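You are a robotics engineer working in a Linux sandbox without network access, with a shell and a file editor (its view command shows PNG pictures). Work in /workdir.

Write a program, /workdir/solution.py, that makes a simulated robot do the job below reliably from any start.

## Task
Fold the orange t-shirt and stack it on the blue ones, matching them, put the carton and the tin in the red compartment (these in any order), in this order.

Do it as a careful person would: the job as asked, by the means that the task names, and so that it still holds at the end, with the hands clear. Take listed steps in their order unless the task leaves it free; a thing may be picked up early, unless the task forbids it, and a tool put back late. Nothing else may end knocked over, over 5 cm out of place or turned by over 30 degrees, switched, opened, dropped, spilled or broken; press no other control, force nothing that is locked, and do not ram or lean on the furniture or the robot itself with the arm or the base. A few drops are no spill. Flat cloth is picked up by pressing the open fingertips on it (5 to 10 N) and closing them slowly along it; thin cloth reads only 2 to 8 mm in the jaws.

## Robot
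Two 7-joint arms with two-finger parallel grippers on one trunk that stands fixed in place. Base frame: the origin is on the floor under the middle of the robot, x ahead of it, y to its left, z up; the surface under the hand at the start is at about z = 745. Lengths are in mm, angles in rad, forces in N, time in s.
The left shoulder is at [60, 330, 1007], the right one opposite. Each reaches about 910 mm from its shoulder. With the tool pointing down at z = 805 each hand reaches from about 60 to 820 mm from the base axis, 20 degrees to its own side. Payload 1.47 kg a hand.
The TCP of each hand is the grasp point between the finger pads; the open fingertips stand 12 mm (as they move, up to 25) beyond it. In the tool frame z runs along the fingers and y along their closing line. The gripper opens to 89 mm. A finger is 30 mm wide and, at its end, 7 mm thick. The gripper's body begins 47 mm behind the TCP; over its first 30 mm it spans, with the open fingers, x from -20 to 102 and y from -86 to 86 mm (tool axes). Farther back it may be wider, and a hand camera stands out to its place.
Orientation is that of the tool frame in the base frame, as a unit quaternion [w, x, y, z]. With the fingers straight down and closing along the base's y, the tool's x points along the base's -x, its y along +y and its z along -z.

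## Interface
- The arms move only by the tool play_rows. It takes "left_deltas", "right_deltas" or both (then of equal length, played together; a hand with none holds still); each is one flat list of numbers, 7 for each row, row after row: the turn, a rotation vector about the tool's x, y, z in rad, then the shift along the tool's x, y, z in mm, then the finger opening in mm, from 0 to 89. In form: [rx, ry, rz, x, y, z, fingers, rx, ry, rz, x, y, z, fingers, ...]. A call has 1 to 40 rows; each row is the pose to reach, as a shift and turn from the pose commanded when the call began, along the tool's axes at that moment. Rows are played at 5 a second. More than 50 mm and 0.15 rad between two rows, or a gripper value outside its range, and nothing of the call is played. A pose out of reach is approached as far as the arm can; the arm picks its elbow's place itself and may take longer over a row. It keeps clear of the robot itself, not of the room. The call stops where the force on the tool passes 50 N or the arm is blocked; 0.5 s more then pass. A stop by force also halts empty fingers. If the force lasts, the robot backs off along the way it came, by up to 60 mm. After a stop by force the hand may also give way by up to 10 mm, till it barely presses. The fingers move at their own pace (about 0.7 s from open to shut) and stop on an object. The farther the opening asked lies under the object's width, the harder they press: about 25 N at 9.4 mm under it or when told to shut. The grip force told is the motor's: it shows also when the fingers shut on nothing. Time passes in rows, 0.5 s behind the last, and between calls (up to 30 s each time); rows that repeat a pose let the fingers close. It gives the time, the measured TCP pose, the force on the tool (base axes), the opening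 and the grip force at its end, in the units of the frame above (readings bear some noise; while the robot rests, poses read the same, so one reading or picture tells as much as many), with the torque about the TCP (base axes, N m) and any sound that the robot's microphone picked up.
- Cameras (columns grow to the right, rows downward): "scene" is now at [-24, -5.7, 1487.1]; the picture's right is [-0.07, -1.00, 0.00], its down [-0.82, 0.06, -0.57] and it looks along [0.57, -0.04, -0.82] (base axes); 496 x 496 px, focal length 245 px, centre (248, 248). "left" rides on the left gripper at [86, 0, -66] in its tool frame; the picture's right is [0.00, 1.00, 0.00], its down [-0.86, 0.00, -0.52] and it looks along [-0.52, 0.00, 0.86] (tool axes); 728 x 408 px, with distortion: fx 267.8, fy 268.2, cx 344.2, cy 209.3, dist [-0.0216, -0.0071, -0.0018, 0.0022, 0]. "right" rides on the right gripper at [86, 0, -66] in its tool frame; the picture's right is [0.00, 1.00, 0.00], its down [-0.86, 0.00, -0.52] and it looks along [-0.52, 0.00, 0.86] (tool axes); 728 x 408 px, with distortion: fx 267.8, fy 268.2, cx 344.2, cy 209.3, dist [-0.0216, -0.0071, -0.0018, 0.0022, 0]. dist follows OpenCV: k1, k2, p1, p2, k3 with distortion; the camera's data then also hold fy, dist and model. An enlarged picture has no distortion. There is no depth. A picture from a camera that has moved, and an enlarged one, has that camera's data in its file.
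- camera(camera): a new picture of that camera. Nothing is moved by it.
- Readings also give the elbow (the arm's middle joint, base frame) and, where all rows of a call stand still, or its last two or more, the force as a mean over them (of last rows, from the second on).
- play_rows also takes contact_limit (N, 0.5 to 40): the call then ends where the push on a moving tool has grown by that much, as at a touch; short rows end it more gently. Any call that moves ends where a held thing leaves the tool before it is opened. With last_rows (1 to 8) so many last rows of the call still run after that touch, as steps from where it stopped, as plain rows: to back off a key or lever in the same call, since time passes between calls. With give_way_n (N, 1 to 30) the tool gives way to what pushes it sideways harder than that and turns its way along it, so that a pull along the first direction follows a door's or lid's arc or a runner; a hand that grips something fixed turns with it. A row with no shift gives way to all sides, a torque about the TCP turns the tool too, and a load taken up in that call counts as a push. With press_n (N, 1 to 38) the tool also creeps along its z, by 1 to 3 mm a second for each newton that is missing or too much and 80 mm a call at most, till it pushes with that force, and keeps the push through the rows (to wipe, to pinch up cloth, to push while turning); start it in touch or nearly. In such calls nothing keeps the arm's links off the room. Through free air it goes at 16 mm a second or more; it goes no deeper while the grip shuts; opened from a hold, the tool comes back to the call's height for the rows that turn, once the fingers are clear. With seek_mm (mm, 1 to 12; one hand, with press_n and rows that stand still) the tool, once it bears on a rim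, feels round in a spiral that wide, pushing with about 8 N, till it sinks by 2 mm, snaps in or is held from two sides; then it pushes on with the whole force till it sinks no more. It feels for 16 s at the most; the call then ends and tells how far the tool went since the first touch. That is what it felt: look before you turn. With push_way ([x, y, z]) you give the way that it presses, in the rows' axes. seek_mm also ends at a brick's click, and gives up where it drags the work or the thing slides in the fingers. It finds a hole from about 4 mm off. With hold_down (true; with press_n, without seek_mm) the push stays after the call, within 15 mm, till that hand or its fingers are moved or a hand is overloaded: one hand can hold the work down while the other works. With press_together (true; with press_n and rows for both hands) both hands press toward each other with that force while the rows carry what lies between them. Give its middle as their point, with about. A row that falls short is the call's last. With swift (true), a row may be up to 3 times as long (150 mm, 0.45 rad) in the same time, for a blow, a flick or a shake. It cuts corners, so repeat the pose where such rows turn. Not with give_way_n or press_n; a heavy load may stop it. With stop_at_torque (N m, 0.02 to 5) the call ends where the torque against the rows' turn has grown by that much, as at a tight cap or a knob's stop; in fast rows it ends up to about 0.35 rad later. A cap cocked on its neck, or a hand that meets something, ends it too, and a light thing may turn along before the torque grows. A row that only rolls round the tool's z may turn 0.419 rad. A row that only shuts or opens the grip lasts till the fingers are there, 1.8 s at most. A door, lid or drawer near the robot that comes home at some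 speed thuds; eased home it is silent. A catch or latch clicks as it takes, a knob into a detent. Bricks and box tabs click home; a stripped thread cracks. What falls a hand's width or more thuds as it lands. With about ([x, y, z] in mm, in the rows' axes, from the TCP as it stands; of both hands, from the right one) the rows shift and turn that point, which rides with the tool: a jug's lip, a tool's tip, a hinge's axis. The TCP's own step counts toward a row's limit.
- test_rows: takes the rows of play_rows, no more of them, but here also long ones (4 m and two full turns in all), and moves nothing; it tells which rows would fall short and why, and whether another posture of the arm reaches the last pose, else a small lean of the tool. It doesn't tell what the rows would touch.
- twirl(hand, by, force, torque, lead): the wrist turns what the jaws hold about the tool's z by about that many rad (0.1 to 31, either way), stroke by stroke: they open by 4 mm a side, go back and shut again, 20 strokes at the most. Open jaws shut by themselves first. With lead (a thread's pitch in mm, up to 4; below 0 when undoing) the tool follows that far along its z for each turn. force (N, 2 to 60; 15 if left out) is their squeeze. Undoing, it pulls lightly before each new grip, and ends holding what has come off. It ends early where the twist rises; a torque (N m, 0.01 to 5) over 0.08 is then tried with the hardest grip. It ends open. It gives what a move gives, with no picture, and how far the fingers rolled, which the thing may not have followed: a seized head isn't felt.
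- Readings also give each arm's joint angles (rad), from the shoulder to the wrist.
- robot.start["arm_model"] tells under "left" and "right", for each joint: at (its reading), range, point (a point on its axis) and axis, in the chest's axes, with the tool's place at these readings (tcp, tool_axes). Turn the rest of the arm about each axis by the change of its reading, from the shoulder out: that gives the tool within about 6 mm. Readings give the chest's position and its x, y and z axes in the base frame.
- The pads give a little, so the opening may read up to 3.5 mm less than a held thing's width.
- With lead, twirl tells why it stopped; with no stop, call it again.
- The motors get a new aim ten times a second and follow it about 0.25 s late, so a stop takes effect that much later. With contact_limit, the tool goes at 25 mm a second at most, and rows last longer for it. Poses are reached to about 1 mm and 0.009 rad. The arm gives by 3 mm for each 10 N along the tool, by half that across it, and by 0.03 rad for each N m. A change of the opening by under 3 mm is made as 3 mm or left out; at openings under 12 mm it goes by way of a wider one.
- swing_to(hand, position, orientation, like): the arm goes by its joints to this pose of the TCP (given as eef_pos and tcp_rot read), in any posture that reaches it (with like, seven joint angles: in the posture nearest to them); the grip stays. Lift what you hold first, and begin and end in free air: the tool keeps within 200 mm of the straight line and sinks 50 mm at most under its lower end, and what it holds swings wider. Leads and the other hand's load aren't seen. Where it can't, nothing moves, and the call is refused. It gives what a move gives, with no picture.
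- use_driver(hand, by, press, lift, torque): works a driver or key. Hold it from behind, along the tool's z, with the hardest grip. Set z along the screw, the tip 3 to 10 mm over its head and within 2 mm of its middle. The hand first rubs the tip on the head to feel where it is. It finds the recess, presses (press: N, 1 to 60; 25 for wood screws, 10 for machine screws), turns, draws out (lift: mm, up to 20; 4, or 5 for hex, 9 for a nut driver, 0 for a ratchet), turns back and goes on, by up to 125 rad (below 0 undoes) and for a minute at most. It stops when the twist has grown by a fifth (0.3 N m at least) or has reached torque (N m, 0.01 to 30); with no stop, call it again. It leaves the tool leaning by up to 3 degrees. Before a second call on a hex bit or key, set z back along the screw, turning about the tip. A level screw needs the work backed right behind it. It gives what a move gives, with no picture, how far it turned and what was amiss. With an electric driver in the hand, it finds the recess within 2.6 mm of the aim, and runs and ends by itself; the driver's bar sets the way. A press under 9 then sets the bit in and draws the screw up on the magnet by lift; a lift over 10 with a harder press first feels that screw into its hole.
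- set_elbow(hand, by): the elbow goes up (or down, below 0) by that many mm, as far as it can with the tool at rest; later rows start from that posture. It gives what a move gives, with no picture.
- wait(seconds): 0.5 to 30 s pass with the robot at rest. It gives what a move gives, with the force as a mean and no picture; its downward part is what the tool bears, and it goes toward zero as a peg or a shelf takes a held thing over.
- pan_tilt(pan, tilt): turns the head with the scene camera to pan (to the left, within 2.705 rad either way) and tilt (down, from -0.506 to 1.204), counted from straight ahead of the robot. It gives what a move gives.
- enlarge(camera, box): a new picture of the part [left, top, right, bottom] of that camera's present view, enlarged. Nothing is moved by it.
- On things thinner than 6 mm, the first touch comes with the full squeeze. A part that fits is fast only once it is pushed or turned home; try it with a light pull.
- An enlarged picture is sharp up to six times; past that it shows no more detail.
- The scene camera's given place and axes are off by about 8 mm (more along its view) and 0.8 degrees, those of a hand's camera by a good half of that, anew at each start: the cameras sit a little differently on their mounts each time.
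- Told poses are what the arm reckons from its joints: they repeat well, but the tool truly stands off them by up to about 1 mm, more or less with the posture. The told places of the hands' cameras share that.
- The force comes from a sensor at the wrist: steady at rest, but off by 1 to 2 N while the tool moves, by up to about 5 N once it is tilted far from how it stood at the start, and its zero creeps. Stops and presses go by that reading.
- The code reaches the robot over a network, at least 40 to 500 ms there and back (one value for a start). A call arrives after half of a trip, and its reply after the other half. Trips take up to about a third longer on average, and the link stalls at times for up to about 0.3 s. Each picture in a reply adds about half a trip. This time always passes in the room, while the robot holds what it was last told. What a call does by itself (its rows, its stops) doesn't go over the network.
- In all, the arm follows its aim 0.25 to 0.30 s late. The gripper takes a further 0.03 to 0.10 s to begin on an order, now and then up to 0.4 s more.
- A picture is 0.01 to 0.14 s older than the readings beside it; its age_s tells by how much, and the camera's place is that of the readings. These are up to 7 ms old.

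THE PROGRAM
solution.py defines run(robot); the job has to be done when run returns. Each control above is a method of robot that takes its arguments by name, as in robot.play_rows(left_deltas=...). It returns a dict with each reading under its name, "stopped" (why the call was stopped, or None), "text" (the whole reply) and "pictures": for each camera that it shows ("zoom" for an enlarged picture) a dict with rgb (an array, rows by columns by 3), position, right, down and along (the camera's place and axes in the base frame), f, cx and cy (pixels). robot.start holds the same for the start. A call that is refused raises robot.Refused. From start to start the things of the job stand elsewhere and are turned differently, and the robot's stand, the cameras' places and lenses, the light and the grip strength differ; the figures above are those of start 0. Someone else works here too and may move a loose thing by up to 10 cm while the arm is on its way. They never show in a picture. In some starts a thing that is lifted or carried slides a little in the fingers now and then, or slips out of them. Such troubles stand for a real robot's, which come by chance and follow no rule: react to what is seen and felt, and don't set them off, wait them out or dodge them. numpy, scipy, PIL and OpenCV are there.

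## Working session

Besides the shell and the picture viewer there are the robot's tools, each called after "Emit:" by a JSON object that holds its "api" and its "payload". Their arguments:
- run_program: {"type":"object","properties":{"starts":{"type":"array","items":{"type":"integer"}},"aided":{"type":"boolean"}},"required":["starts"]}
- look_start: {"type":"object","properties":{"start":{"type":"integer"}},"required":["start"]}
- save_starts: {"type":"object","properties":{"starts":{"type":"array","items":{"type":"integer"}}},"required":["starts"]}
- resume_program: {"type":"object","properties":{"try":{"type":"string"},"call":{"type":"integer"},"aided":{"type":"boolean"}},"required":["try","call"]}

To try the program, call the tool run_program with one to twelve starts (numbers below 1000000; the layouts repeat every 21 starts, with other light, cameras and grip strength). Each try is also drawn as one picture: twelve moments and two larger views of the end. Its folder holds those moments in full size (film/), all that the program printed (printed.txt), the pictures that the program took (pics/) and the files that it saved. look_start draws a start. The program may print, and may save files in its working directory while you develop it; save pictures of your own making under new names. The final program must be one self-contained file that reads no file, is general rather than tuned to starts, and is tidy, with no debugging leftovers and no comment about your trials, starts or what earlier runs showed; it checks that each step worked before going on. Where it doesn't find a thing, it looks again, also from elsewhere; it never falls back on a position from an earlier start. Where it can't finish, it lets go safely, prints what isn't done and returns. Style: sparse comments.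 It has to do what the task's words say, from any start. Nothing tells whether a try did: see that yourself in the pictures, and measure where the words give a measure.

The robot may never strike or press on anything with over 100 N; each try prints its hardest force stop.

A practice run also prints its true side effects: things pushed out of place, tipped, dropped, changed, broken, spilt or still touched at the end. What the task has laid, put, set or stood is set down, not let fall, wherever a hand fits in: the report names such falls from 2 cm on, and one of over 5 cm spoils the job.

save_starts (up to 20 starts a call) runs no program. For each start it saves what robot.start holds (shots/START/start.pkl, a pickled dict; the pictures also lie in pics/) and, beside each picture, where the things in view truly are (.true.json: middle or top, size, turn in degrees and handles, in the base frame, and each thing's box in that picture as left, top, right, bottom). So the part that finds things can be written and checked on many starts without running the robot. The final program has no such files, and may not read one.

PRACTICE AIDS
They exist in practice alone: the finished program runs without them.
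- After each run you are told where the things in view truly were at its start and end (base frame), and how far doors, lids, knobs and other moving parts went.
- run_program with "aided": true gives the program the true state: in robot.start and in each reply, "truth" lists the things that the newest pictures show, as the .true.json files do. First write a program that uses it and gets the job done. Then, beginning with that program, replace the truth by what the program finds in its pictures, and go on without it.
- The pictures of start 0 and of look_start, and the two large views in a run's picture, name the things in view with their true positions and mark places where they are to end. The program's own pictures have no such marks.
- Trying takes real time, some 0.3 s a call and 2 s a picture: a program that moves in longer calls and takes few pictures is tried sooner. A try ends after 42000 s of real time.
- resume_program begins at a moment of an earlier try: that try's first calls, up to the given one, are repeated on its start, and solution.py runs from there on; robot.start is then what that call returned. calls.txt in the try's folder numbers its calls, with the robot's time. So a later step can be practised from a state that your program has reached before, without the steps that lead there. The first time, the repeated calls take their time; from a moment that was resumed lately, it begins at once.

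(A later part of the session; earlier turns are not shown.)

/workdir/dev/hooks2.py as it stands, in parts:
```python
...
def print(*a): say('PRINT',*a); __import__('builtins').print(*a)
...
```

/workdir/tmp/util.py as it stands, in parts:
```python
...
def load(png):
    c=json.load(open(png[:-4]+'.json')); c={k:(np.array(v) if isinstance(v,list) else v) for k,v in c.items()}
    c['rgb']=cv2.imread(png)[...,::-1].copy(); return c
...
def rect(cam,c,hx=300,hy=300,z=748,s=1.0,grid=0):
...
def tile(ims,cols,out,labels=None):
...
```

```bash
cd /workdir; cat dev/mock2.py; cat dev/mock.py | head -70
```

```text
"""Draws the scene, for dry runs."""
import pickle,numpy as np,cv2,sys
from mock import Mock
class Mock2(Mock):
    def __init__(s,n,S):
        super().__init__(n); s.S=S; s.T={t['name']:t for t in s.start['truth']}; s.held=None; s.O=None
        s.pos={k:np.array(s.T[k]['centre'][:2]) for k in('carton','tin')}; s.yaw={k:np.radians(s.T[k]['yaw']) for k in s.pos}
    def play_rows(s,**k):
        r=super().play_rows(**k)
        for h in('left','right'):
            if h+'_deltas' not in k: continue
            p=np.array(s.st[h+'_eef_pos']); g=k[h+'_deltas'][-1]
            for nm,size in(('carton',70),('tin',50)):
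                if s.held==(h,nm):
                    s.pos[nm]=p[:2]
                    if g>size: s.held=None
                elif np.linalg.norm(p[:2]-s.pos[nm])<12 and p[2]<775 and 20<g<size: s.held=(h,nm)
                if s.held==(h,nm): s.st[h+'_grip_width']=size-1
        return s.rep()
    def enlarge(s,camera,box):
        S=s.S; assert box[2]-box[0]>10 and box[3]-box[1]>10,box
        cam=dict(position=np.array([400.,-100,6750]),right=np.array([0,-1.,0]),down=np.array([-1.,0,0]),along=np.array([0,0,-1.]),f=6000,cx=900,cy=700)
        im=np.full((1200,1800,3),(180,165,150),np.uint8)
        def poly(P,c): cv2.fillPoly(im,[np.round(S.project(cam,np.c_[P,np.full(len(P),750)])).astype(np.int32)],c)
        R=np.array([(1,1),(1,-1),(-1,-1),(-1,1)]); k=s.T['red compartment']; A=S.Axes(k['top'][:2],S.heading(np.radians(k['yaw']+90))); tag=S.TAG[0]; j=S.JOB[-1]
        if j.tray: A=j.tray.moved(0,134)
        poly(A.world(R*(116,32)),(140,25,30)); poly(A.world(R*(90,110)+(0,-180)),(40,70,130))
        for nm,c in s.pos.items():
            if nm=='carton': poly(S.Axes(c,S.heading(s.yaw[nm])).world(R*(25,35)),(220,50,105))
            else: poly(c+25*S.heading(np.linspace(0,6.3,30)).T,(230,180,60)); poly(c+18*S.heading(np.linspace(0,6.3,30)).T,(200,50,50))
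        half=np.array([(0,14),(28,11),(53,0),(143,43),(246,127),(178,205),(153,185),(153,430)]); O=np.vstack([half,half[::-1]*(-1,1)]).astype(float); up=None
        if tag=='heap' and s.O is None: s.O=np.array(s.T['orange t-shirt']['corners'])[:,:2],None
        elif tag=='dragged': O[:,1]=np.minimum(O[:,1],210); s.O=S.Axes((640,max(-100,j.right+420)),S.heading(2.9)).world(O),None
        elif tag=='laid': O[:,1]=np.maximum(O[:,1]-120,0); s.O=s.sites[-1].world(O),None
        elif tag=='shaken': O[:,0]*=.7; s.O=s.sites[-1].world(O),None
        elif tag=='flat':
            O[:,1]=430-O[:,1]
            s.O=s.sites[-1].world(O),s.sites[-1].world((0,280))
        elif tag[:4] in('side','half'):
            O[:,0]=np.minimum(O[:,0],85)
            if tag!='side1': O[:,0]=np.clip(O[:,0],-85,85)
            if tag[:4]=='half': O[:,1]=np.maximum(O[:,1],215); up=s.sites[-1].world((0,300))
            s.O=s.sites[-1].world(O),up
        elif tag in('top','end','final'): s.O=A.world(R*(92,110)+(0,-180)),A.world((0,-200))
        if s.O:
            poly(s.O[0],(200,103,42))
            if s.O[1] is not None: poly(s.O[1]+R*28,(230,230,230))
        return s.rep({'zoom':dict(cam,rgb=im)})
import pickle,json,sys,numpy as np,copy
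from scipy.spatial.transform import Rotation as Rot
class Mock:
    class Refused(Exception): pass
    def __init__(s,n,hook=None):
        s.start=pickle.load(open(f'/workdir/shots/{n}/start.pkl','rb')); s.st={k:v for k,v in s.start.items() if k!='pictures'}
        T={}
        for c in ('scene','left','right'):
            for t in json.load(open(f'/workdir/shots/{n}/pics/000_{c}.true.json'))['things']: T[t['name']]=t
        s.start['truth']=s.st['truth']=list(T.values())
    def rep(s,pics={}): return dict(copy.deepcopy(s.st),pictures=pics)
    def play_rows(s,left_deltas=None,right_deltas=None,swift=False,**kw):
        for h,d in (('left',left_deltas),('right',right_deltas)):
            if d is None: continue
            d=np.reshape(d,(-1,7)); assert 1<=len(d)<=40 and np.isfinite(d).all()
            P=np.vstack([np.zeros(7),d]); k=3 if swift else 1
            assert np.linalg.norm(np.diff(P[:,3:6],axis=0),axis=1).max()<=50*k,('step',np.linalg.norm(np.diff(P[:,3:6],axis=0),axis=1))
            R=Rot.from_rotvec(P[:,:3]); assert (R[1:]*R[:-1].inv()).magnitude().max()<=0.15*k,'turn'
            w,x,y,z=s.st[h+'_tcp_rot']; R0=Rot.from_quat([x,y,z,w])
            s.st[h+'_eef_pos']=list(np.array(s.st[h+'_eef_pos'])+R0.apply(d[-1,3:6])); x,y,z,w=(R0*R[-1]).as_quat(); s.st[h+'_tcp_rot']=[w,x,y,z]
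            s.st[h+'_grip_width']=max(4.0,d[-1,6])
        s.st['t']=round(s.st['t']+0.2*len(left_deltas or right_deltas)/7+.7,1)
        return s.rep()
    def swing_to(s,hand,position,orientation,like):
        s.st[hand+'_eef_pos']=position; s.st[hand+'_tcp_rot']=orientation; s.st[hand+'_joint angles']=like
        assert abs(like[6])<3.05,like
        return s.rep()
    def camera(s,camera): return s.rep({camera:s.start['pictures'][camera]})
    def enlarge(s,camera,box): return s.rep({'zoom':s.start['pictures'][camera]})
    def wait(s,seconds): return s.rep()
```

```bash
cd /workdir; (cat src/*.py dev/hooks2.py; echo "Job.mount_error = lambda s, h, c: np.zeros((2, 3))") > solution.py; cd tmp; timeout 500 python3 dry.py 0,3 2>&1 | cut -c1-130; cd ..; cat src/*.py > solution.py; cmp solution.py dev/tidy_6.py && echo tidy
```

```text
0 241.2 [] - | -/- | -/- | .00,.02/- c176 | -/- | .00,.26/.00,.26 c153 | .00,.24/.00,.24 c168 [(64, 145), (82, 133)] [] 
3 240.0 [] .06,.13 | -/- | -/- | .00,.02/- c182 | -/- | .00,.26/.00,.26 c151 | .00,.24/.00,.24 c168 [(82, 131)] [] 
tidy
```

Emit:
{"api": "run_program", "payload": {"starts": [287,275]}}

```text
start 287: the program ran to its end; ended at 460 s after 231 calls; force stops 0; side effects: none; picture: runs/038_start287/film.png
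truly, at the start (base frame, mm): orange t-shirt middle [713.0, 245.0, 777.0], its own corners (two of the hem, then the upper outer ends) [[633.0, 248.0, 746.0], [706.0, 249.0, 746.0], [753.0, 142.0, 746.0], [665.0, 327.0, 746.0]], the middle of its top edge [794.0, 215.0, 750.0], 20% lying open; carton middle [460.0, 168.0, 757.0], turned 36.0 degrees; red compartment top [614.0, -529.0, 750.0], turned -89.0 degrees; tin middle [350.0, 233.0, 758.0], turned -106.0 degrees; folded blue t-shirt middle [434.0, -531.0, 781.0], turned -89.0 degrees; folded blue t-shirt middle [441.0, -532.0, 760.0], turned -89.0 degrees
truly, at the end (base frame, mm): orange t-shirt middle [429.0, -538.0, 806.0], its own corners (two of the hem, then the upper outer ends) [[493.0, -523.0, 810.0], [511.0, -564.0, 803.0], [434.0, -561.0, 807.0], [476.0, -584.0, 814.0]], the middle of its top edge [529.0, -533.0, 793.0], 27% lying open; carton middle [609.0, -476.0, 762.0], turned 92.0 degrees; red compartment top [615.0, -528.0, 750.0], turned -88.0 degrees; tin middle [615.0, -588.0, 763.0], turned -70.0 degrees; folded blue t-shirt middle [435.0, -532.0, 781.0], turned -88.0 degrees; gift tray middle [481.0, -531.0, 756.0], turned -88.0 degrees; folded blue t-shirt middle [442.0, -532.0, 760.0], turned -88.0 degrees

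start 275: the program ran to its end; ended at 497 s after 233 calls; force stops 0; side effects: none; picture: runs/038_start275/film.png
truly, at the start (base frame, mm): orange t-shirt middle [735.0, 321.0, 777.0], its own corners (two of the hem, then the upper outer ends) [[658.0, 304.0, 746.0], [728.0, 323.0, 746.0], [800.0, 231.0, 746.0], [669.0, 388.0, 746.0]], the middle of its top edge [822.0, 312.0, 750.0], 21% lying open; carton middle [470.0, 252.0, 757.0], turned -170.0 degrees; red compartment top [607.0, -425.0, 750.0], turned -90.0 degrees; tin middle [384.0, 328.0, 758.0], turned -70.0 degrees; folded blue t-shirt middle [427.0, -425.0, 781.0], turned -90.0 degrees
truly, at the end (base frame, mm): orange t-shirt middle [419.0, -419.0, 806.0], its own corners (two of the hem, then the upper outer ends) [[491.0, -412.0, 807.0], [485.0, -457.0, 807.0], [422.0, -450.0, 803.0], [471.0, -459.0, 822.0]], the middle of its top edge [520.0, -409.0, 793.0], 27% lying open; carton middle [602.0, -369.0, 762.0], turned -90.0 degrees; red compartment top [609.0, -423.0, 750.0], turned -90.0 degrees; tin middle [605.0, -480.0, 763.0], turned -26.0 degrees; folded blue t-shirt middle [429.0, -423.0, 781.0], turned -90.0 degrees; gift tray middle [475.0, -423.0, 756.0], turned -90.0 degrees; folded blue t-shirt middle [435.0, -424.0, 760.0], turned -90.0 degrees
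```

Emit:
{"api": "run_program", "payload": {"starts": [236,237,238,239,240,265,267,269,277,283]}}

```text
start 236: the program ran to its end; ended at 457 s after 228 calls; force stops 0; side effects: none; picture: runs/039_start236/film.png
truly, at the start (base frame, mm): orange t-shirt middle [663.0, 222.0, 777.0], its own corners (two of the hem, then the upper outer ends) [[588.0, 248.0, 746.0], [658.0, 227.0, 746.0], [671.0, 111.0, 746.0], [642.0, 314.0, 746.0]], the middle of its top edge [732.0, 169.0, 750.0], 20% lying open; carton middle [435.0, 224.0, 757.0], turned 93.0 degrees; red compartment top [570.0, -489.0, 750.0], turned -92.0 degrees; tin middle [283.0, 269.0, 758.0], turned -94.0 degrees
truly, at the end (base frame, mm): orange t-shirt middle [385.0, -489.0, 804.0], its own corners (two of the hem, then the upper outer ends) [[460.0, -491.0, 803.0], [473.0, -535.0, 799.0], [441.0, -462.0, 801.0], [432.0, -538.0, 809.0]], the middle of its top edge [487.0, -481.0, 795.0], 27% lying open; carton middle [566.0, -438.0, 762.0], turned 88.0 degrees; red compartment top [571.0, -490.0, 750.0], turned -92.0 degrees; tin middle [565.0, -550.0, 763.0], turned -95.0 degrees; folded blue t-shirt middle [391.0, -483.0, 781.0], turned -92.0 degrees; gift tray middle [437.0, -485.0, 756.0], turned -92.0 degrees; folded blue t-shirt middle [396.0, -486.0, 760.0], turned -92.0 degrees

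start 237: the program ran to its end; ended at 1172 s after 454 calls; force stops 0; side effects: none; picture: runs/039_start237/film.png
truly, at the start (base frame, mm): orange t-shirt middle [653.0, 277.0, 777.0], its own corners (two of the hem, then the upper outer ends) [[577.0, 300.0, 746.0], [648.0, 282.0, 746.0], [666.0, 167.0, 746.0], [628.0, 368.0, 746.0]], the middle of its top edge [724.0, 227.0, 750.0], 20% lying open; carton middle [432.0, 264.0, 757.0], turned -21.0 degrees; red compartment top [571.0, -478.0, 750.0], turned -91.0 degrees; tin middle [334.0, 256.0, 758.0], turned -97.0 degrees; folded blue t-shirt middle [391.0, -475.0, 781.0], turned -91.0 degrees; folded blue t-shirt middle [396.0, -477.0, 760.0], turned -91.0 degrees; gift tray middle [437.0, -476.0, 756.0], turned -91.0 degrees
truly, at the end (base frame, mm): orange t-shirt middle [391.0, -481.0, 804.0], its own corners (two of the hem, then the upper outer ends) [[473.0, -468.0, 806.0], [472.0, -522.0, 800.0], [420.0, -511.0, 800.0], [445.0, -524.0, 813.0]], the middle of its top edge [497.0, -481.0, 793.0], 27% lying open; carton middle [573.0, -427.0, 762.0], turned -90.0 degrees; red compartment top [575.0, -478.0, 750.0], turned -91.0 degrees; tin middle [574.0, -540.0, 763.0], turned -100.0 degrees; folded blue t-shirt middle [396.0, -476.0, 781.0], turned -91.0 degrees; gift tray middle [441.0, -477.0, 756.0], turned -91.0 degrees; folded blue t-shirt middle [400.0, -478.0, 760.0], turned -91.0 degrees
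Starting over with the t-shirt: the second side is not folded neatly
The t-shirt does not match the pile closely.

start 238: the program ran to its end; ended at 457 s after 228 calls; force stops 0; side effects: none; picture: runs/039_start238/film.png
truly, at the start (base frame, mm): orange t-shirt middle [723.0, 288.0, 777.0], its own corners (two of the hem, then the upper outer ends) [[644.0, 277.0, 746.0], [716.0, 290.0, 746.0], [780.0, 193.0, 746.0], [663.0, 360.0, 746.0]], the middle of its top edge [809.0, 271.0, 750.0], 20% lying open; carton middle [486.0, 326.0, 757.0], turned -70.0 degrees; red compartment top [611.0, -451.0, 750.0], turned -99.0 degrees; tin middle [377.0, 308.0, 758.0], turned -98.0 degrees
truly, at the end (base frame, mm): orange t-shirt middle [427.0, -429.0, 804.0], its own corners (two of the hem, then the upper outer ends) [[517.0, -432.0, 803.0], [499.0, -494.0, 798.0], [479.0, -405.0, 806.0], [492.0, -472.0, 810.0]], the middle of its top edge [524.0, -447.0, 794.0], 27% lying open; carton middle [611.0, -403.0, 762.0], turned -100.0 degrees; red compartment top [611.0, -453.0, 750.0], turned -99.0 degrees; tin middle [595.0, -514.0, 763.0], turned -110.0 degrees; folded blue t-shirt middle [433.0, -424.0, 781.0], turned -99.0 degrees; gift tray middle [478.0, -432.0, 756.0], turned -99.0 degrees; folded blue t-shirt middle [437.0, -433.0, 760.0], turned -99.0 degrees

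start 239: the program ran to its end; ended at 589 s after 253 calls; force stops 0; side effects: none; picture: runs/039_start239/film.png
truly, at the start (base frame, mm): orange t-shirt middle [703.0, 184.0, 777.0], its own corners (two of the hem, then the upper outer ends) [[624.0, 172.0, 746.0], [696.0, 187.0, 746.0], [761.0, 90.0, 746.0], [641.0, 256.0, 746.0]], the middle of its top edge [789.0, 169.0, 750.0], 21% lying open; carton middle [437.0, 217.0, 757.0], turned 93.0 degrees; red compartment top [634.0, -534.0, 750.0], turned -91.0 degrees; tin middle [358.0, 211.0, 758.0], turned -62.0 degrees
truly, at the end (base frame, mm): orange t-shirt middle [450.0, -528.0, 806.0], its own corners (two of the hem, then the upper outer ends) [[504.0, -523.0, 803.0], [522.0, -577.0, 798.0], [476.0, -537.0, 811.0], [521.0, -571.0, 809.0]], the middle of its top edge [567.0, -523.0, 793.0], 27% lying open; carton middle [627.0, -480.0, 762.0], turned 90.0 degrees; red compartment top [635.0, -532.0, 750.0], turned -91.0 degrees; tin middle [629.0, -592.0, 763.0], turned -63.0 degrees; folded blue t-shirt middle [455.0, -529.0, 781.0], turned -91.0 degrees; gift tray middle [501.0, -530.0, 756.0], turned -91.0 degrees; folded blue t-shirt middle [460.0, -531.0, 760.0], turned -91.0 degrees

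start 240: the program ran to its end; ended at 524 s after 257 calls; force stops 0; side effects: none; picture: runs/039_start240/film.png
truly, at the start (base frame, mm): orange t-shirt middle [698.0, 376.0, 777.0], its own corners (two of the hem, then the upper outer ends) [[627.0, 339.0, 746.0], [690.0, 376.0, 746.0], [783.0, 306.0, 746.0], [616.0, 424.0, 746.0]], the middle of its top edge [784.0, 389.0, 750.0], 20% lying open; carton middle [442.0, 365.0, 757.0], turned -70.0 degrees; red compartment top [628.0, -432.0, 750.0], turned -91.0 degrees; tin middle [312.0, 289.0, 758.0], turned -107.0 degrees
truly, at the end (base frame, mm): orange t-shirt middle [441.0, -434.0, 806.0], its own corners (two of the hem, then the upper outer ends) [[529.0, -409.0, 807.0], [540.0, -469.0, 802.0], [447.0, -451.0, 798.0], [506.0, -479.0, 814.0]], the middle of its top edge [546.0, -434.0, 799.0], 25% lying open; carton middle [621.0, -381.0, 762.0], turned -90.0 degrees; red compartment top [629.0, -432.0, 750.0], turned -90.0 degrees; tin middle [623.0, -494.0, 763.0], turned -107.0 degrees; folded blue t-shirt middle [449.0, -431.0, 781.0], turned -90.0 degrees; gift tray middle [495.0, -431.0, 756.0], turned -90.0 degrees; folded blue t-shirt middle [454.0, -432.0, 760.0], turned -90.0 degrees

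start 265: the program ran to its end; ended at 466 s after 232 calls; force stops 0; side effects: none; picture: runs/039_start265/film.png
truly, at the start (base frame, mm): orange t-shirt middle [665.0, 196.0, 777.0], its own corners (two of the hem, then the upper outer ends) [[587.0, 180.0, 746.0], [658.0, 198.0, 746.0], [727.0, 104.0, 746.0], [600.0, 264.0, 746.0]], the middle of its top edge [751.0, 185.0, 750.0], 20% lying open; carton middle [388.0, 197.0, 757.0], turned -138.0 degrees; red compartment top [577.0, -470.0, 750.0], turned -89.0 degrees; tin middle [299.0, 256.0, 758.0], turned -98.0 degrees; folded blue t-shirt middle [397.0, -473.0, 781.0], turned -89.0 degrees
truly, at the end (base frame, mm): orange t-shirt middle [382.0, -477.0, 805.0], its own corners (two of the hem, then the upper outer ends) [[456.0, -459.0, 815.0], [474.0, -568.0, 800.0], [411.0, -429.0, 807.0], [418.0, -529.0, 814.0]], the middle of its top edge [481.0, -481.0, 800.0], 26% lying open; carton middle [578.0, -421.0, 762.0], turned -90.0 degrees; red compartment top [581.0, -472.0, 750.0], turned -89.0 degrees; tin middle [580.0, -533.0, 763.0], turned -62.0 degrees; folded blue t-shirt middle [401.0, -474.0, 781.0], turned -89.0 degrees; gift tray middle [447.0, -473.0, 756.0], turned -89.0 degrees; folded blue t-shirt middle [407.0, -474.0, 760.0], turned -89.0 degrees

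start 267: the program ran to its end; ended at 497 s after 233 calls; force stops 0; side effects: none; picture: runs/039_start267/film.png
truly, at the start (base frame, mm): orange t-shirt middle [672.0, 324.0, 777.0], its own corners (two of the hem, then the upper outer ends) [[592.0, 328.0, 746.0], [666.0, 328.0, 746.0], [711.0, 221.0, 746.0], [625.0, 407.0, 746.0]], the middle of its top edge [753.0, 293.0, 750.0], 20% lying open; carton middle [431.0, 332.0, 757.0], turned -17.0 degrees; red compartment top [562.0, -391.0, 750.0], turned -93.0 degrees; tin middle [328.0, 305.0, 758.0], turned -105.0 degrees
truly, at the end (base frame, mm): orange t-shirt middle [378.0, -386.0, 805.0], its own corners (two of the hem, then the upper outer ends) [[465.0, -365.0, 807.0], [461.0, -436.0, 798.0], [411.0, -377.0, 796.0], [430.0, -437.0, 807.0]], the middle of its top edge [482.0, -376.0, 793.0], 27% lying open; carton middle [562.0, -337.0, 762.0], turned -92.0 degrees; red compartment top [565.0, -390.0, 750.0], turned -93.0 degrees; tin middle [560.0, -449.0, 763.0], turned -120.0 degrees; folded blue t-shirt middle [385.0, -382.0, 781.0], turned -93.0 degrees; gift tray middle [431.0, -384.0, 756.0], turned -93.0 degrees; folded blue t-shirt middle [390.0, -385.0, 760.0], turned -93.0 degrees

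start 269: the program ran to its end; ended at 826 s after 349 calls; force stops 0; side effects: none; picture: runs/039_start269/film.png
truly, at the start (base frame, mm): orange t-shirt middle [697.0, 306.0, 777.0], its own corners (two of the hem, then the upper outer ends) [[618.0, 318.0, 746.0], [691.0, 310.0, 746.0], [724.0, 198.0, 746.0], [660.0, 393.0, 746.0]], the middle of its top edge [774.0, 265.0, 750.0], 20% lying open; carton middle [509.0, 294.0, 757.0], turned 113.0 degrees; red compartment top [657.0, -475.0, 750.0], turned -90.0 degrees; tin middle [364.0, 240.0, 758.0], turned -91.0 degrees
truly, at the end (base frame, mm): orange t-shirt middle [466.0, -476.0, 805.0], its own corners (two of the hem, then the upper outer ends) [[522.0, -471.0, 810.0], [533.0, -500.0, 799.0], [490.0, -503.0, 799.0], [534.0, -523.0, 811.0]], the middle of its top edge [578.0, -473.0, 793.0], 28% lying open; carton middle [651.0, -421.0, 762.0], turned 90.0 degrees; red compartment top [658.0, -475.0, 750.0], turned -90.0 degrees; tin middle [653.0, -534.0, 763.0], turned -91.0 degrees; folded blue t-shirt middle [478.0, -475.0, 781.0], turned -90.0 degrees; folded blue t-shirt middle [484.0, -476.0, 760.0], turned -90.0 degrees; gift tray middle [524.0, -475.0, 756.0], turned -90.0 degrees
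Starting over with the t-shirt: the second side is not folded neatly

start 277: the program ran to its end; ended at 751 s after 324 calls; force stops 0; side effects: none; picture: runs/039_start277/film.png
truly, at the start (base frame, mm): orange t-shirt middle [694.0, 265.0, 777.0], its own corners (two of the hem, then the upper outer ends) [[615.0, 261.0, 746.0], [687.0, 268.0, 746.0], [743.0, 165.0, 746.0], [639.0, 342.0, 746.0]], the middle of its top edge [778.0, 241.0, 750.0], 21% lying open; carton middle [505.0, 175.0, 757.0], turned 158.0 degrees; red compartment top [670.0, -536.0, 750.0], turned -92.0 degrees; tin middle [372.0, 223.0, 758.0], turned -80.0 degrees
truly, at the end (base frame, mm): orange t-shirt middle [482.0, -531.0, 806.0], its own corners (two of the hem, then the upper outer ends) [[563.0, -514.0, 808.0], [570.0, -583.0, 804.0], [479.0, -563.0, 807.0], [527.0, -572.0, 819.0]], the middle of its top edge [576.0, -532.0, 799.0], 26% lying open; carton middle [668.0, -482.0, 762.0], turned 88.0 degrees; red compartment top [670.0, -535.0, 750.0], turned -91.0 degrees; tin middle [667.0, -595.0, 763.0], turned -58.0 degrees; folded blue t-shirt middle [490.0, -530.0, 781.0], turned -91.0 degrees; folded blue t-shirt middle [494.0, -533.0, 760.0], turned -91.0 degrees; gift tray middle [536.0, -532.0, 756.0], turned -91.0 degrees

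start 283: the program ran to its end; ended at 711 s after 297 calls; force stops 0; side effects: none; picture: runs/039_start283/film.png
truly, at the start (base frame, mm): orange t-shirt middle [668.0, 290.0, 777.0], its own corners (two of the hem, then the upper outer ends) [[592.0, 313.0, 746.0], [663.0, 295.0, 746.0], [679.0, 180.0, 746.0], [644.0, 381.0, 746.0]], the middle of its top edge [739.0, 239.0, 750.0], 21% lying open; carton middle [408.0, 244.0, 757.0], turned -95.0 degrees; red compartment top [557.0, -475.0, 750.0], turned -90.0 degrees; tin middle [325.0, 260.0, 758.0], turned -56.0 degrees; folded blue t-shirt middle [377.0, -475.0, 781.0], turned -90.0 degrees; folded blue t-shirt middle [382.0, -476.0, 760.0], turned -90.0 degrees; gift tray middle [423.0, -475.0, 756.0], turned -90.0 degrees
truly, at the end (base frame, mm): orange t-shirt middle [373.0, -478.0, 805.0], its own corners (two of the hem, then the upper outer ends) [[445.0, -458.0, 801.0], [450.0, -522.0, 798.0], [379.0, -522.0, 806.0], [437.0, -505.0, 819.0]], the middle of its top edge [479.0, -474.0, 793.0], 27% lying open; carton middle [557.0, -422.0, 762.0], turned -89.0 degrees; red compartment top [561.0, -475.0, 750.0], turned -90.0 degrees; tin middle [562.0, -535.0, 763.0], turned -44.0 degrees; folded blue t-shirt middle [380.0, -476.0, 781.0], turned -90.0 degrees; gift tray middle [427.0, -476.0, 756.0], turned -90.0 degrees; folded blue t-shirt middle [387.0, -477.0, 760.0], turned -90.0 degrees
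```

```bash
cd /workdir/tmp; cat ends.py; for s in 287 275; do ln -sfn 038_start$s ../runs/039_start$s; done; python3 neat.py 039 287,275,236,237,238,239,240,265,267,269,277,283; python3 ends.py 039 287,275,236,237,238,239,240,265,267,269,277,283 e1.png; rm ../runs/039_start287 ../runs/039_start275
```

```text
import sys,cv2,numpy as np
from util import tile
pre,starts=sys.argv[1],sys.argv[2].split(',')
ims=[]
for s in starts:
    im=cv2.imread(f'../runs/{pre}_start{s}/film.png')[...,::-1]
    ims.append(cv2.resize(im[610:990,740:1120],None,fx=1.25,fy=1.25,interpolation=cv2.INTER_CUBIC))
tile(ims,3,sys.argv[3],starts)
287 147 edges L-2 R+4 T+4 B-2 size +0 +2 fill 0.90 out 1 1 collar +1 turn +0 crease 0.042
275 149 edges L+14 R+0 T+0 B-1 size +7 -1 fill 0.85 out 6 4 collar +93 turn +5 crease 0.049
236 143 edges L-1 R+13 T+3 B-3 size +12 -1 fill 0.85 out 4 9 collar +13 turn +1 crease 0.054
 (237 246 edges L+15 R+11 T+3 B-4 size +26 -1 fill 0.85 out 13 5 collar -7 turn +0 crease 0.043)
237 390 edges L+0 R+6 T+7 B-2 size +5 +4 fill 0.89 out 5 2 collar +1 turn +0 crease 0.047
238 143 edges L-3 R+10 T+2 B+1 size +6 +4 fill 0.86 out 2 5 collar +1 turn +0 crease 0.049
239 173 edges L+5 R-4 T+4 B-3 size +1 +0 fill 0.89 out 10 3 collar +4 turn -1 crease 0.047
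240 177 edges L-2 R-5 T+5 B+0 size -9 +4 fill 0.87 out 5 4 collar -4 turn +3 crease 0.055
265 149 edges L+0 R+19 T+5 B+8 size +17 +14 fill 0.81 out 0 9 collar +102 turn +0 crease 0.074
267 148 edges L+4 R+9 T+5 B+0 size +11 +0 fill 0.85 out 5 8 collar +95 turn +3 crease 0.057
269 277 edges L+2 R-2 T+0 B+1 size +0 +1 fill 0.92 out 6 0 collar -4 turn +0 crease 0.040
277 251 edges L+7 R+0 T+0 B-3 size +6 -4 fill 0.88 out 4 0 collar +94 turn +0 crease 0.051
283 215 edges L+6 R+5 T+4 B-4 size +11 +0 fill 0.85 out 9 5 collar +2 turn +0 crease 0.048
```

View /workdir/tmp/o.png

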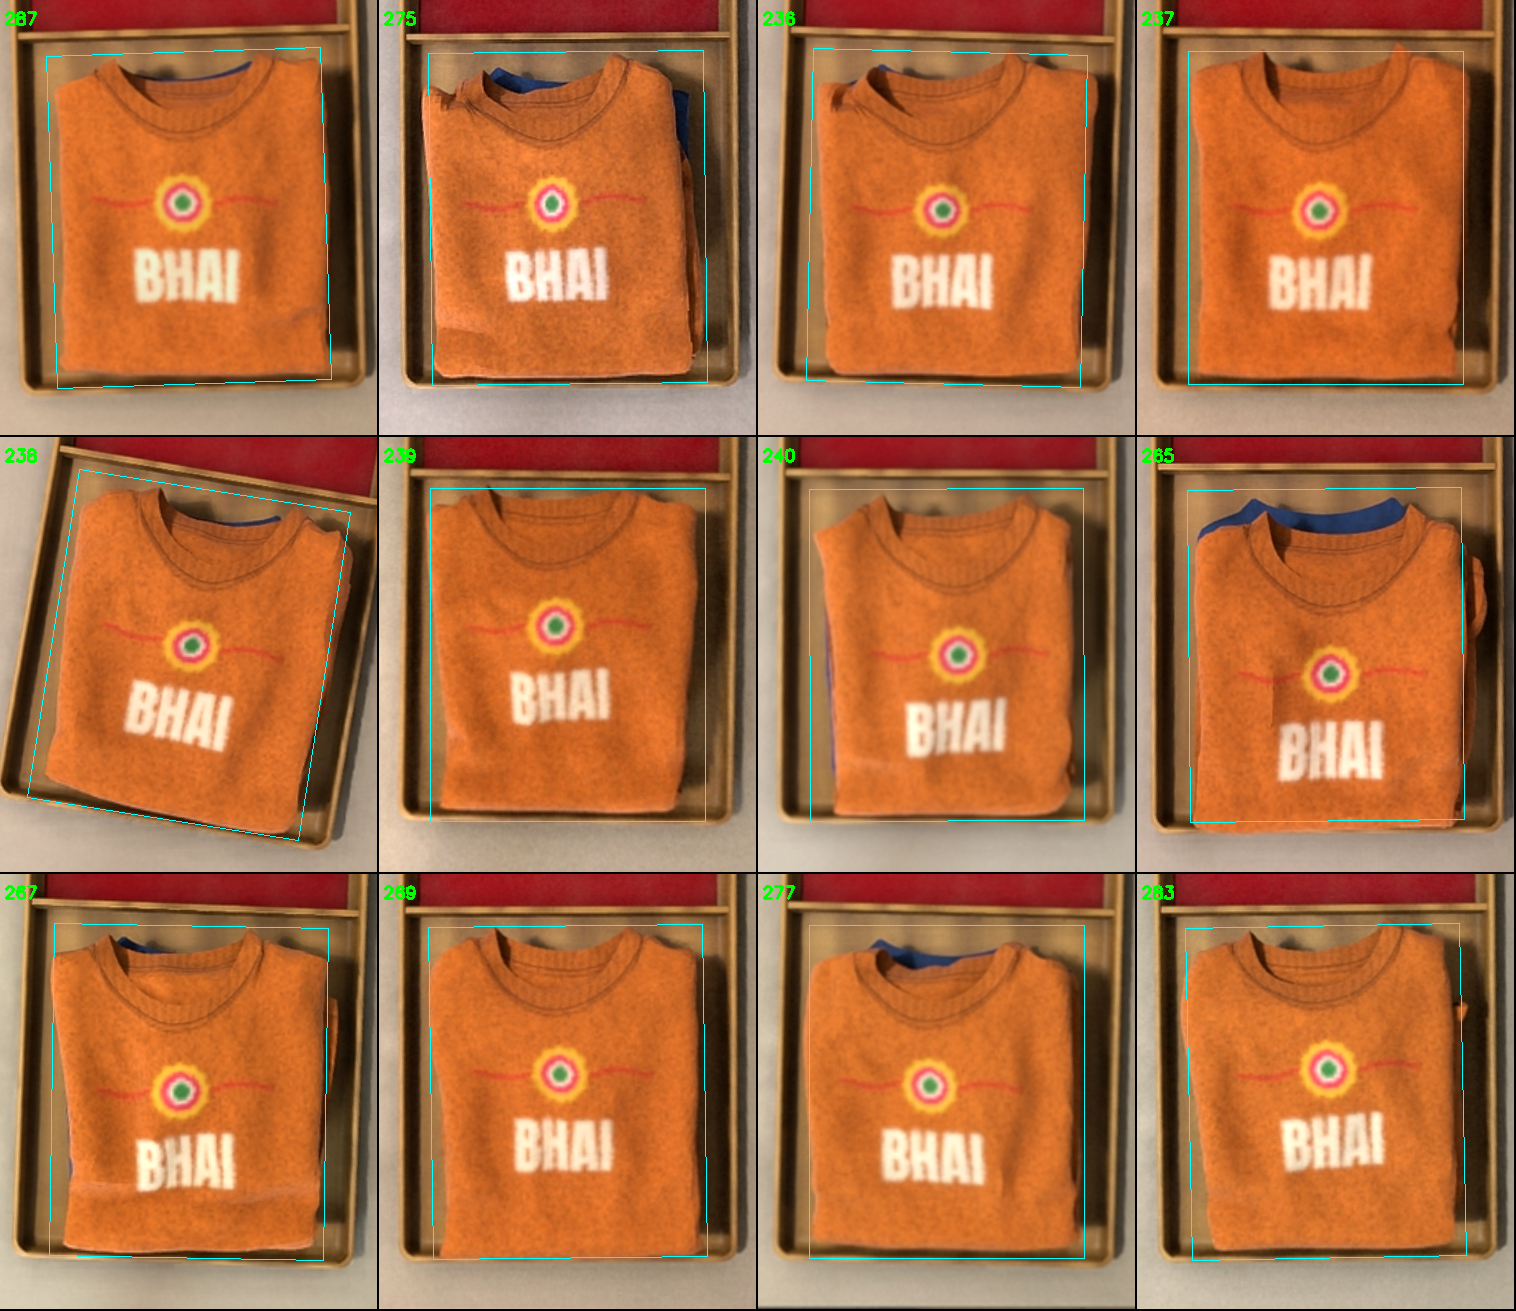

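View /workdir/tmp/e1.png

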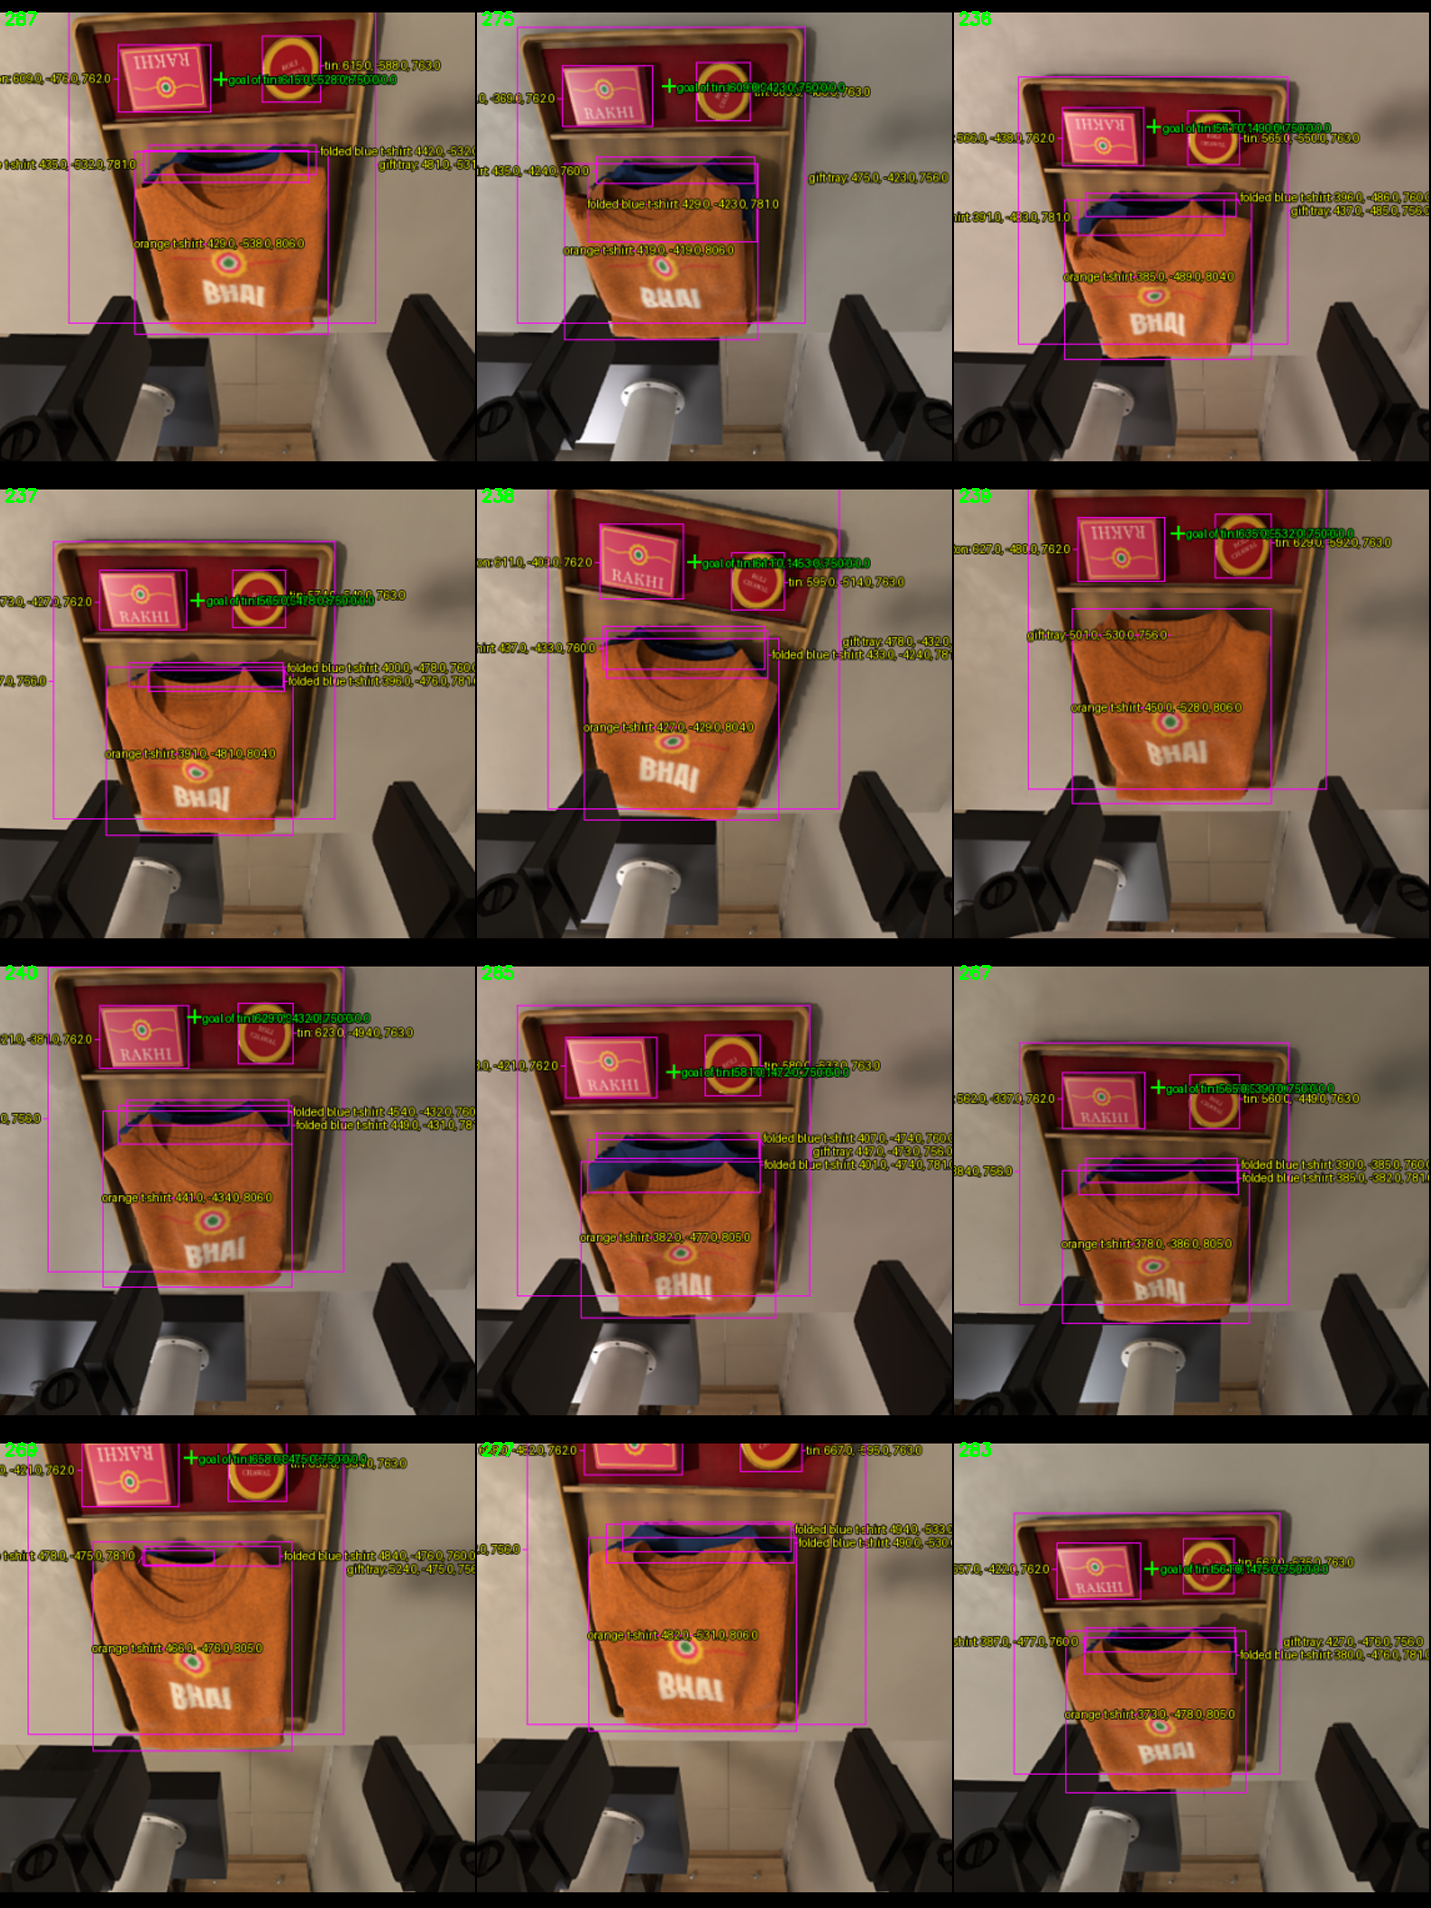

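```bash
cd /workdir/tmp; cat > z.py <<'E'
from util import *
c=load('../runs/039_start265/pics/149_zoom.png'); ctr=c['position'][:2]; print(c['position'])
ims=[]
im=rect(c,ctr+(-20,0),150,140,z=803,s=2.6,grid=25); ims.append(np.clip(im*1.15,0,255).astype(np.uint8))
P=sorted(glob.glob('../runs/039_start265/pics/*_zoom.png'))
for p in P:
    k=load(p)
    if int(p[-12:-9])>150 and 1150<k['position'][2]<1300: last=k
im=rect(last,(405,-474),150,140,z=803,s=2.6,grid=25); ims.append(np.clip(im*1.15,0,255).astype(np.uint8))
tile(ims,2,'a.png')
E
python3 z.py; cat seq.py | head -30; for s in 236 237 238 239 240 265 267 269 277 283; do echo $s $(wc -l < ../runs/039_start$s/calls.txt) $(ls ../runs/039_start$s/pics | tail -1); done
```

```text
[ 476.1 -264.3 1226.2]
# scene zooms of a tidy run, redrawn from above, between two calls
import sys,glob,cv2,numpy as np
from util import *
run,a,b,cols,sc=sys.argv[1],int(sys.argv[2]),int(sys.argv[3]),int(sys.argv[4]),float(sys.argv[5])
ims=[];lab=[];last=-9
for p in sorted(glob.glob(f'../runs/{run}/pics/*_zoom.png')):
    n=int(p.split('/')[-1][:3])
    if not a<=n<=b or n==last+1: continue
    c=load(p)
    if c['position'][2]<1400 and len(sys.argv)<8: continue
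    im=rect(c,(560,-170),320,420,s=sc,z=748 if c['position'][2]>1400 else 806)
    r,g,bl=np.moveaxis(im.astype(float)+1,2,0)
    m=(bl/r<.42)&(g/r>.35)&(g/r<.62)&(r>70)
    if m.sum()<15000*sc*sc: continue
    ims.append(np.clip(im*(200/np.percentile(im,95)),0,255).astype(np.uint8)); lab.append(n); last=n
print(len(ims),lab); tile(ims,cols,sys.argv[6],lab)
236 228 267_zoom.png
237 454 509_zoom.png
238 228 267_zoom.png
239 253 295_zoom.png
240 257 298_zoom.png
265 232 271_zoom.png
267 233 272_zoom.png
269 349 397_zoom.png
277 324 371_zoom.png
283 297 343_zoom.png
```

View /workdir/tmp/a.png

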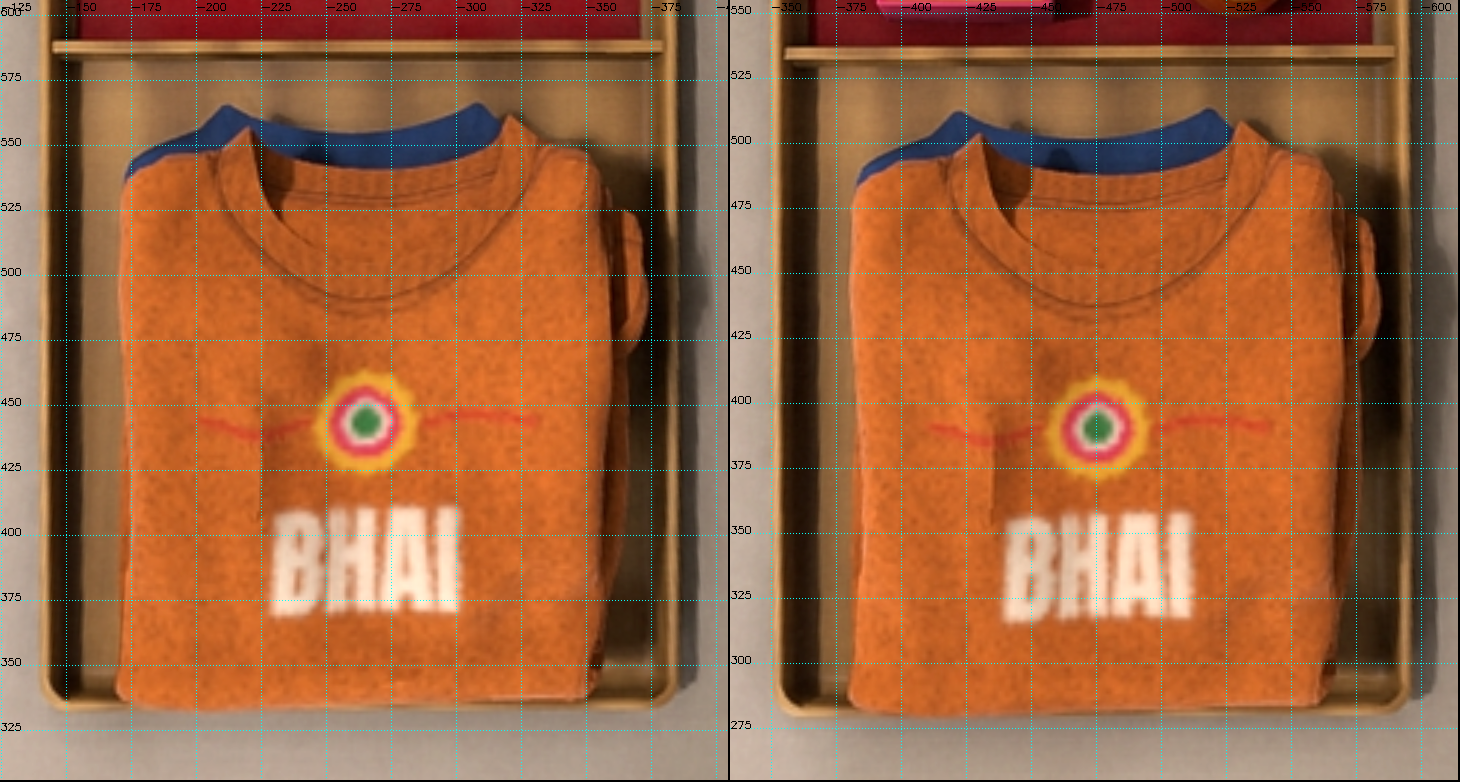

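```bash
cd /workdir/tmp; for s in 237 269 277 283 239 240; do python3 seq.py 039_start$s 25 400 12 0.15 s$s.png >/dev/null; done; python3 - <<'E'
from util import *
ims=[cv2.imread(f's{s}.png')[...,::-1] for s in (237,269,277,283,239,240)]
tile([np.pad(i,((26,0),(0,0),(0,0))) for i in ims],1,'a.png',[237,269,277,283,239,240])
E
cd ..; cmp solution.py runs/039_start283/solution.py && echo "solution.py is the tested file"; grep -n "open(\|import os\|pickle\|truth" solution.py; grep -n "#" solution.py
```

```text
solution.py is the tested file
19:PILE, TRAY = np.array([94.5, 114.5]), np.array([130.0, 180.0])  # half sizes
88:# ---------------------------------------------------------------- pictures
390:# ---------------------------------------------------------------- arms
645:# ---------------------------------------------------------------- the job
648:GRIP = {"carton": (70, 8, -3), "tin": (50, 12, 0)}  # width, squeeze, height
649:PLACE = {"carton": 52, "tin": 60}  # from the compartment's middle
663:    # ---- looking
773:    # ---- handling cloth
856:    # ---- spreading the shirt
949:    # ---- folding
974:            # The cuff goes a little toward the hem, so that the shoulder stays shut in the last fold.
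1002:    # ---- stacking
1096:    # ---- the carton and the tin
1147:                # The side that faces the camera widens the outline.
```

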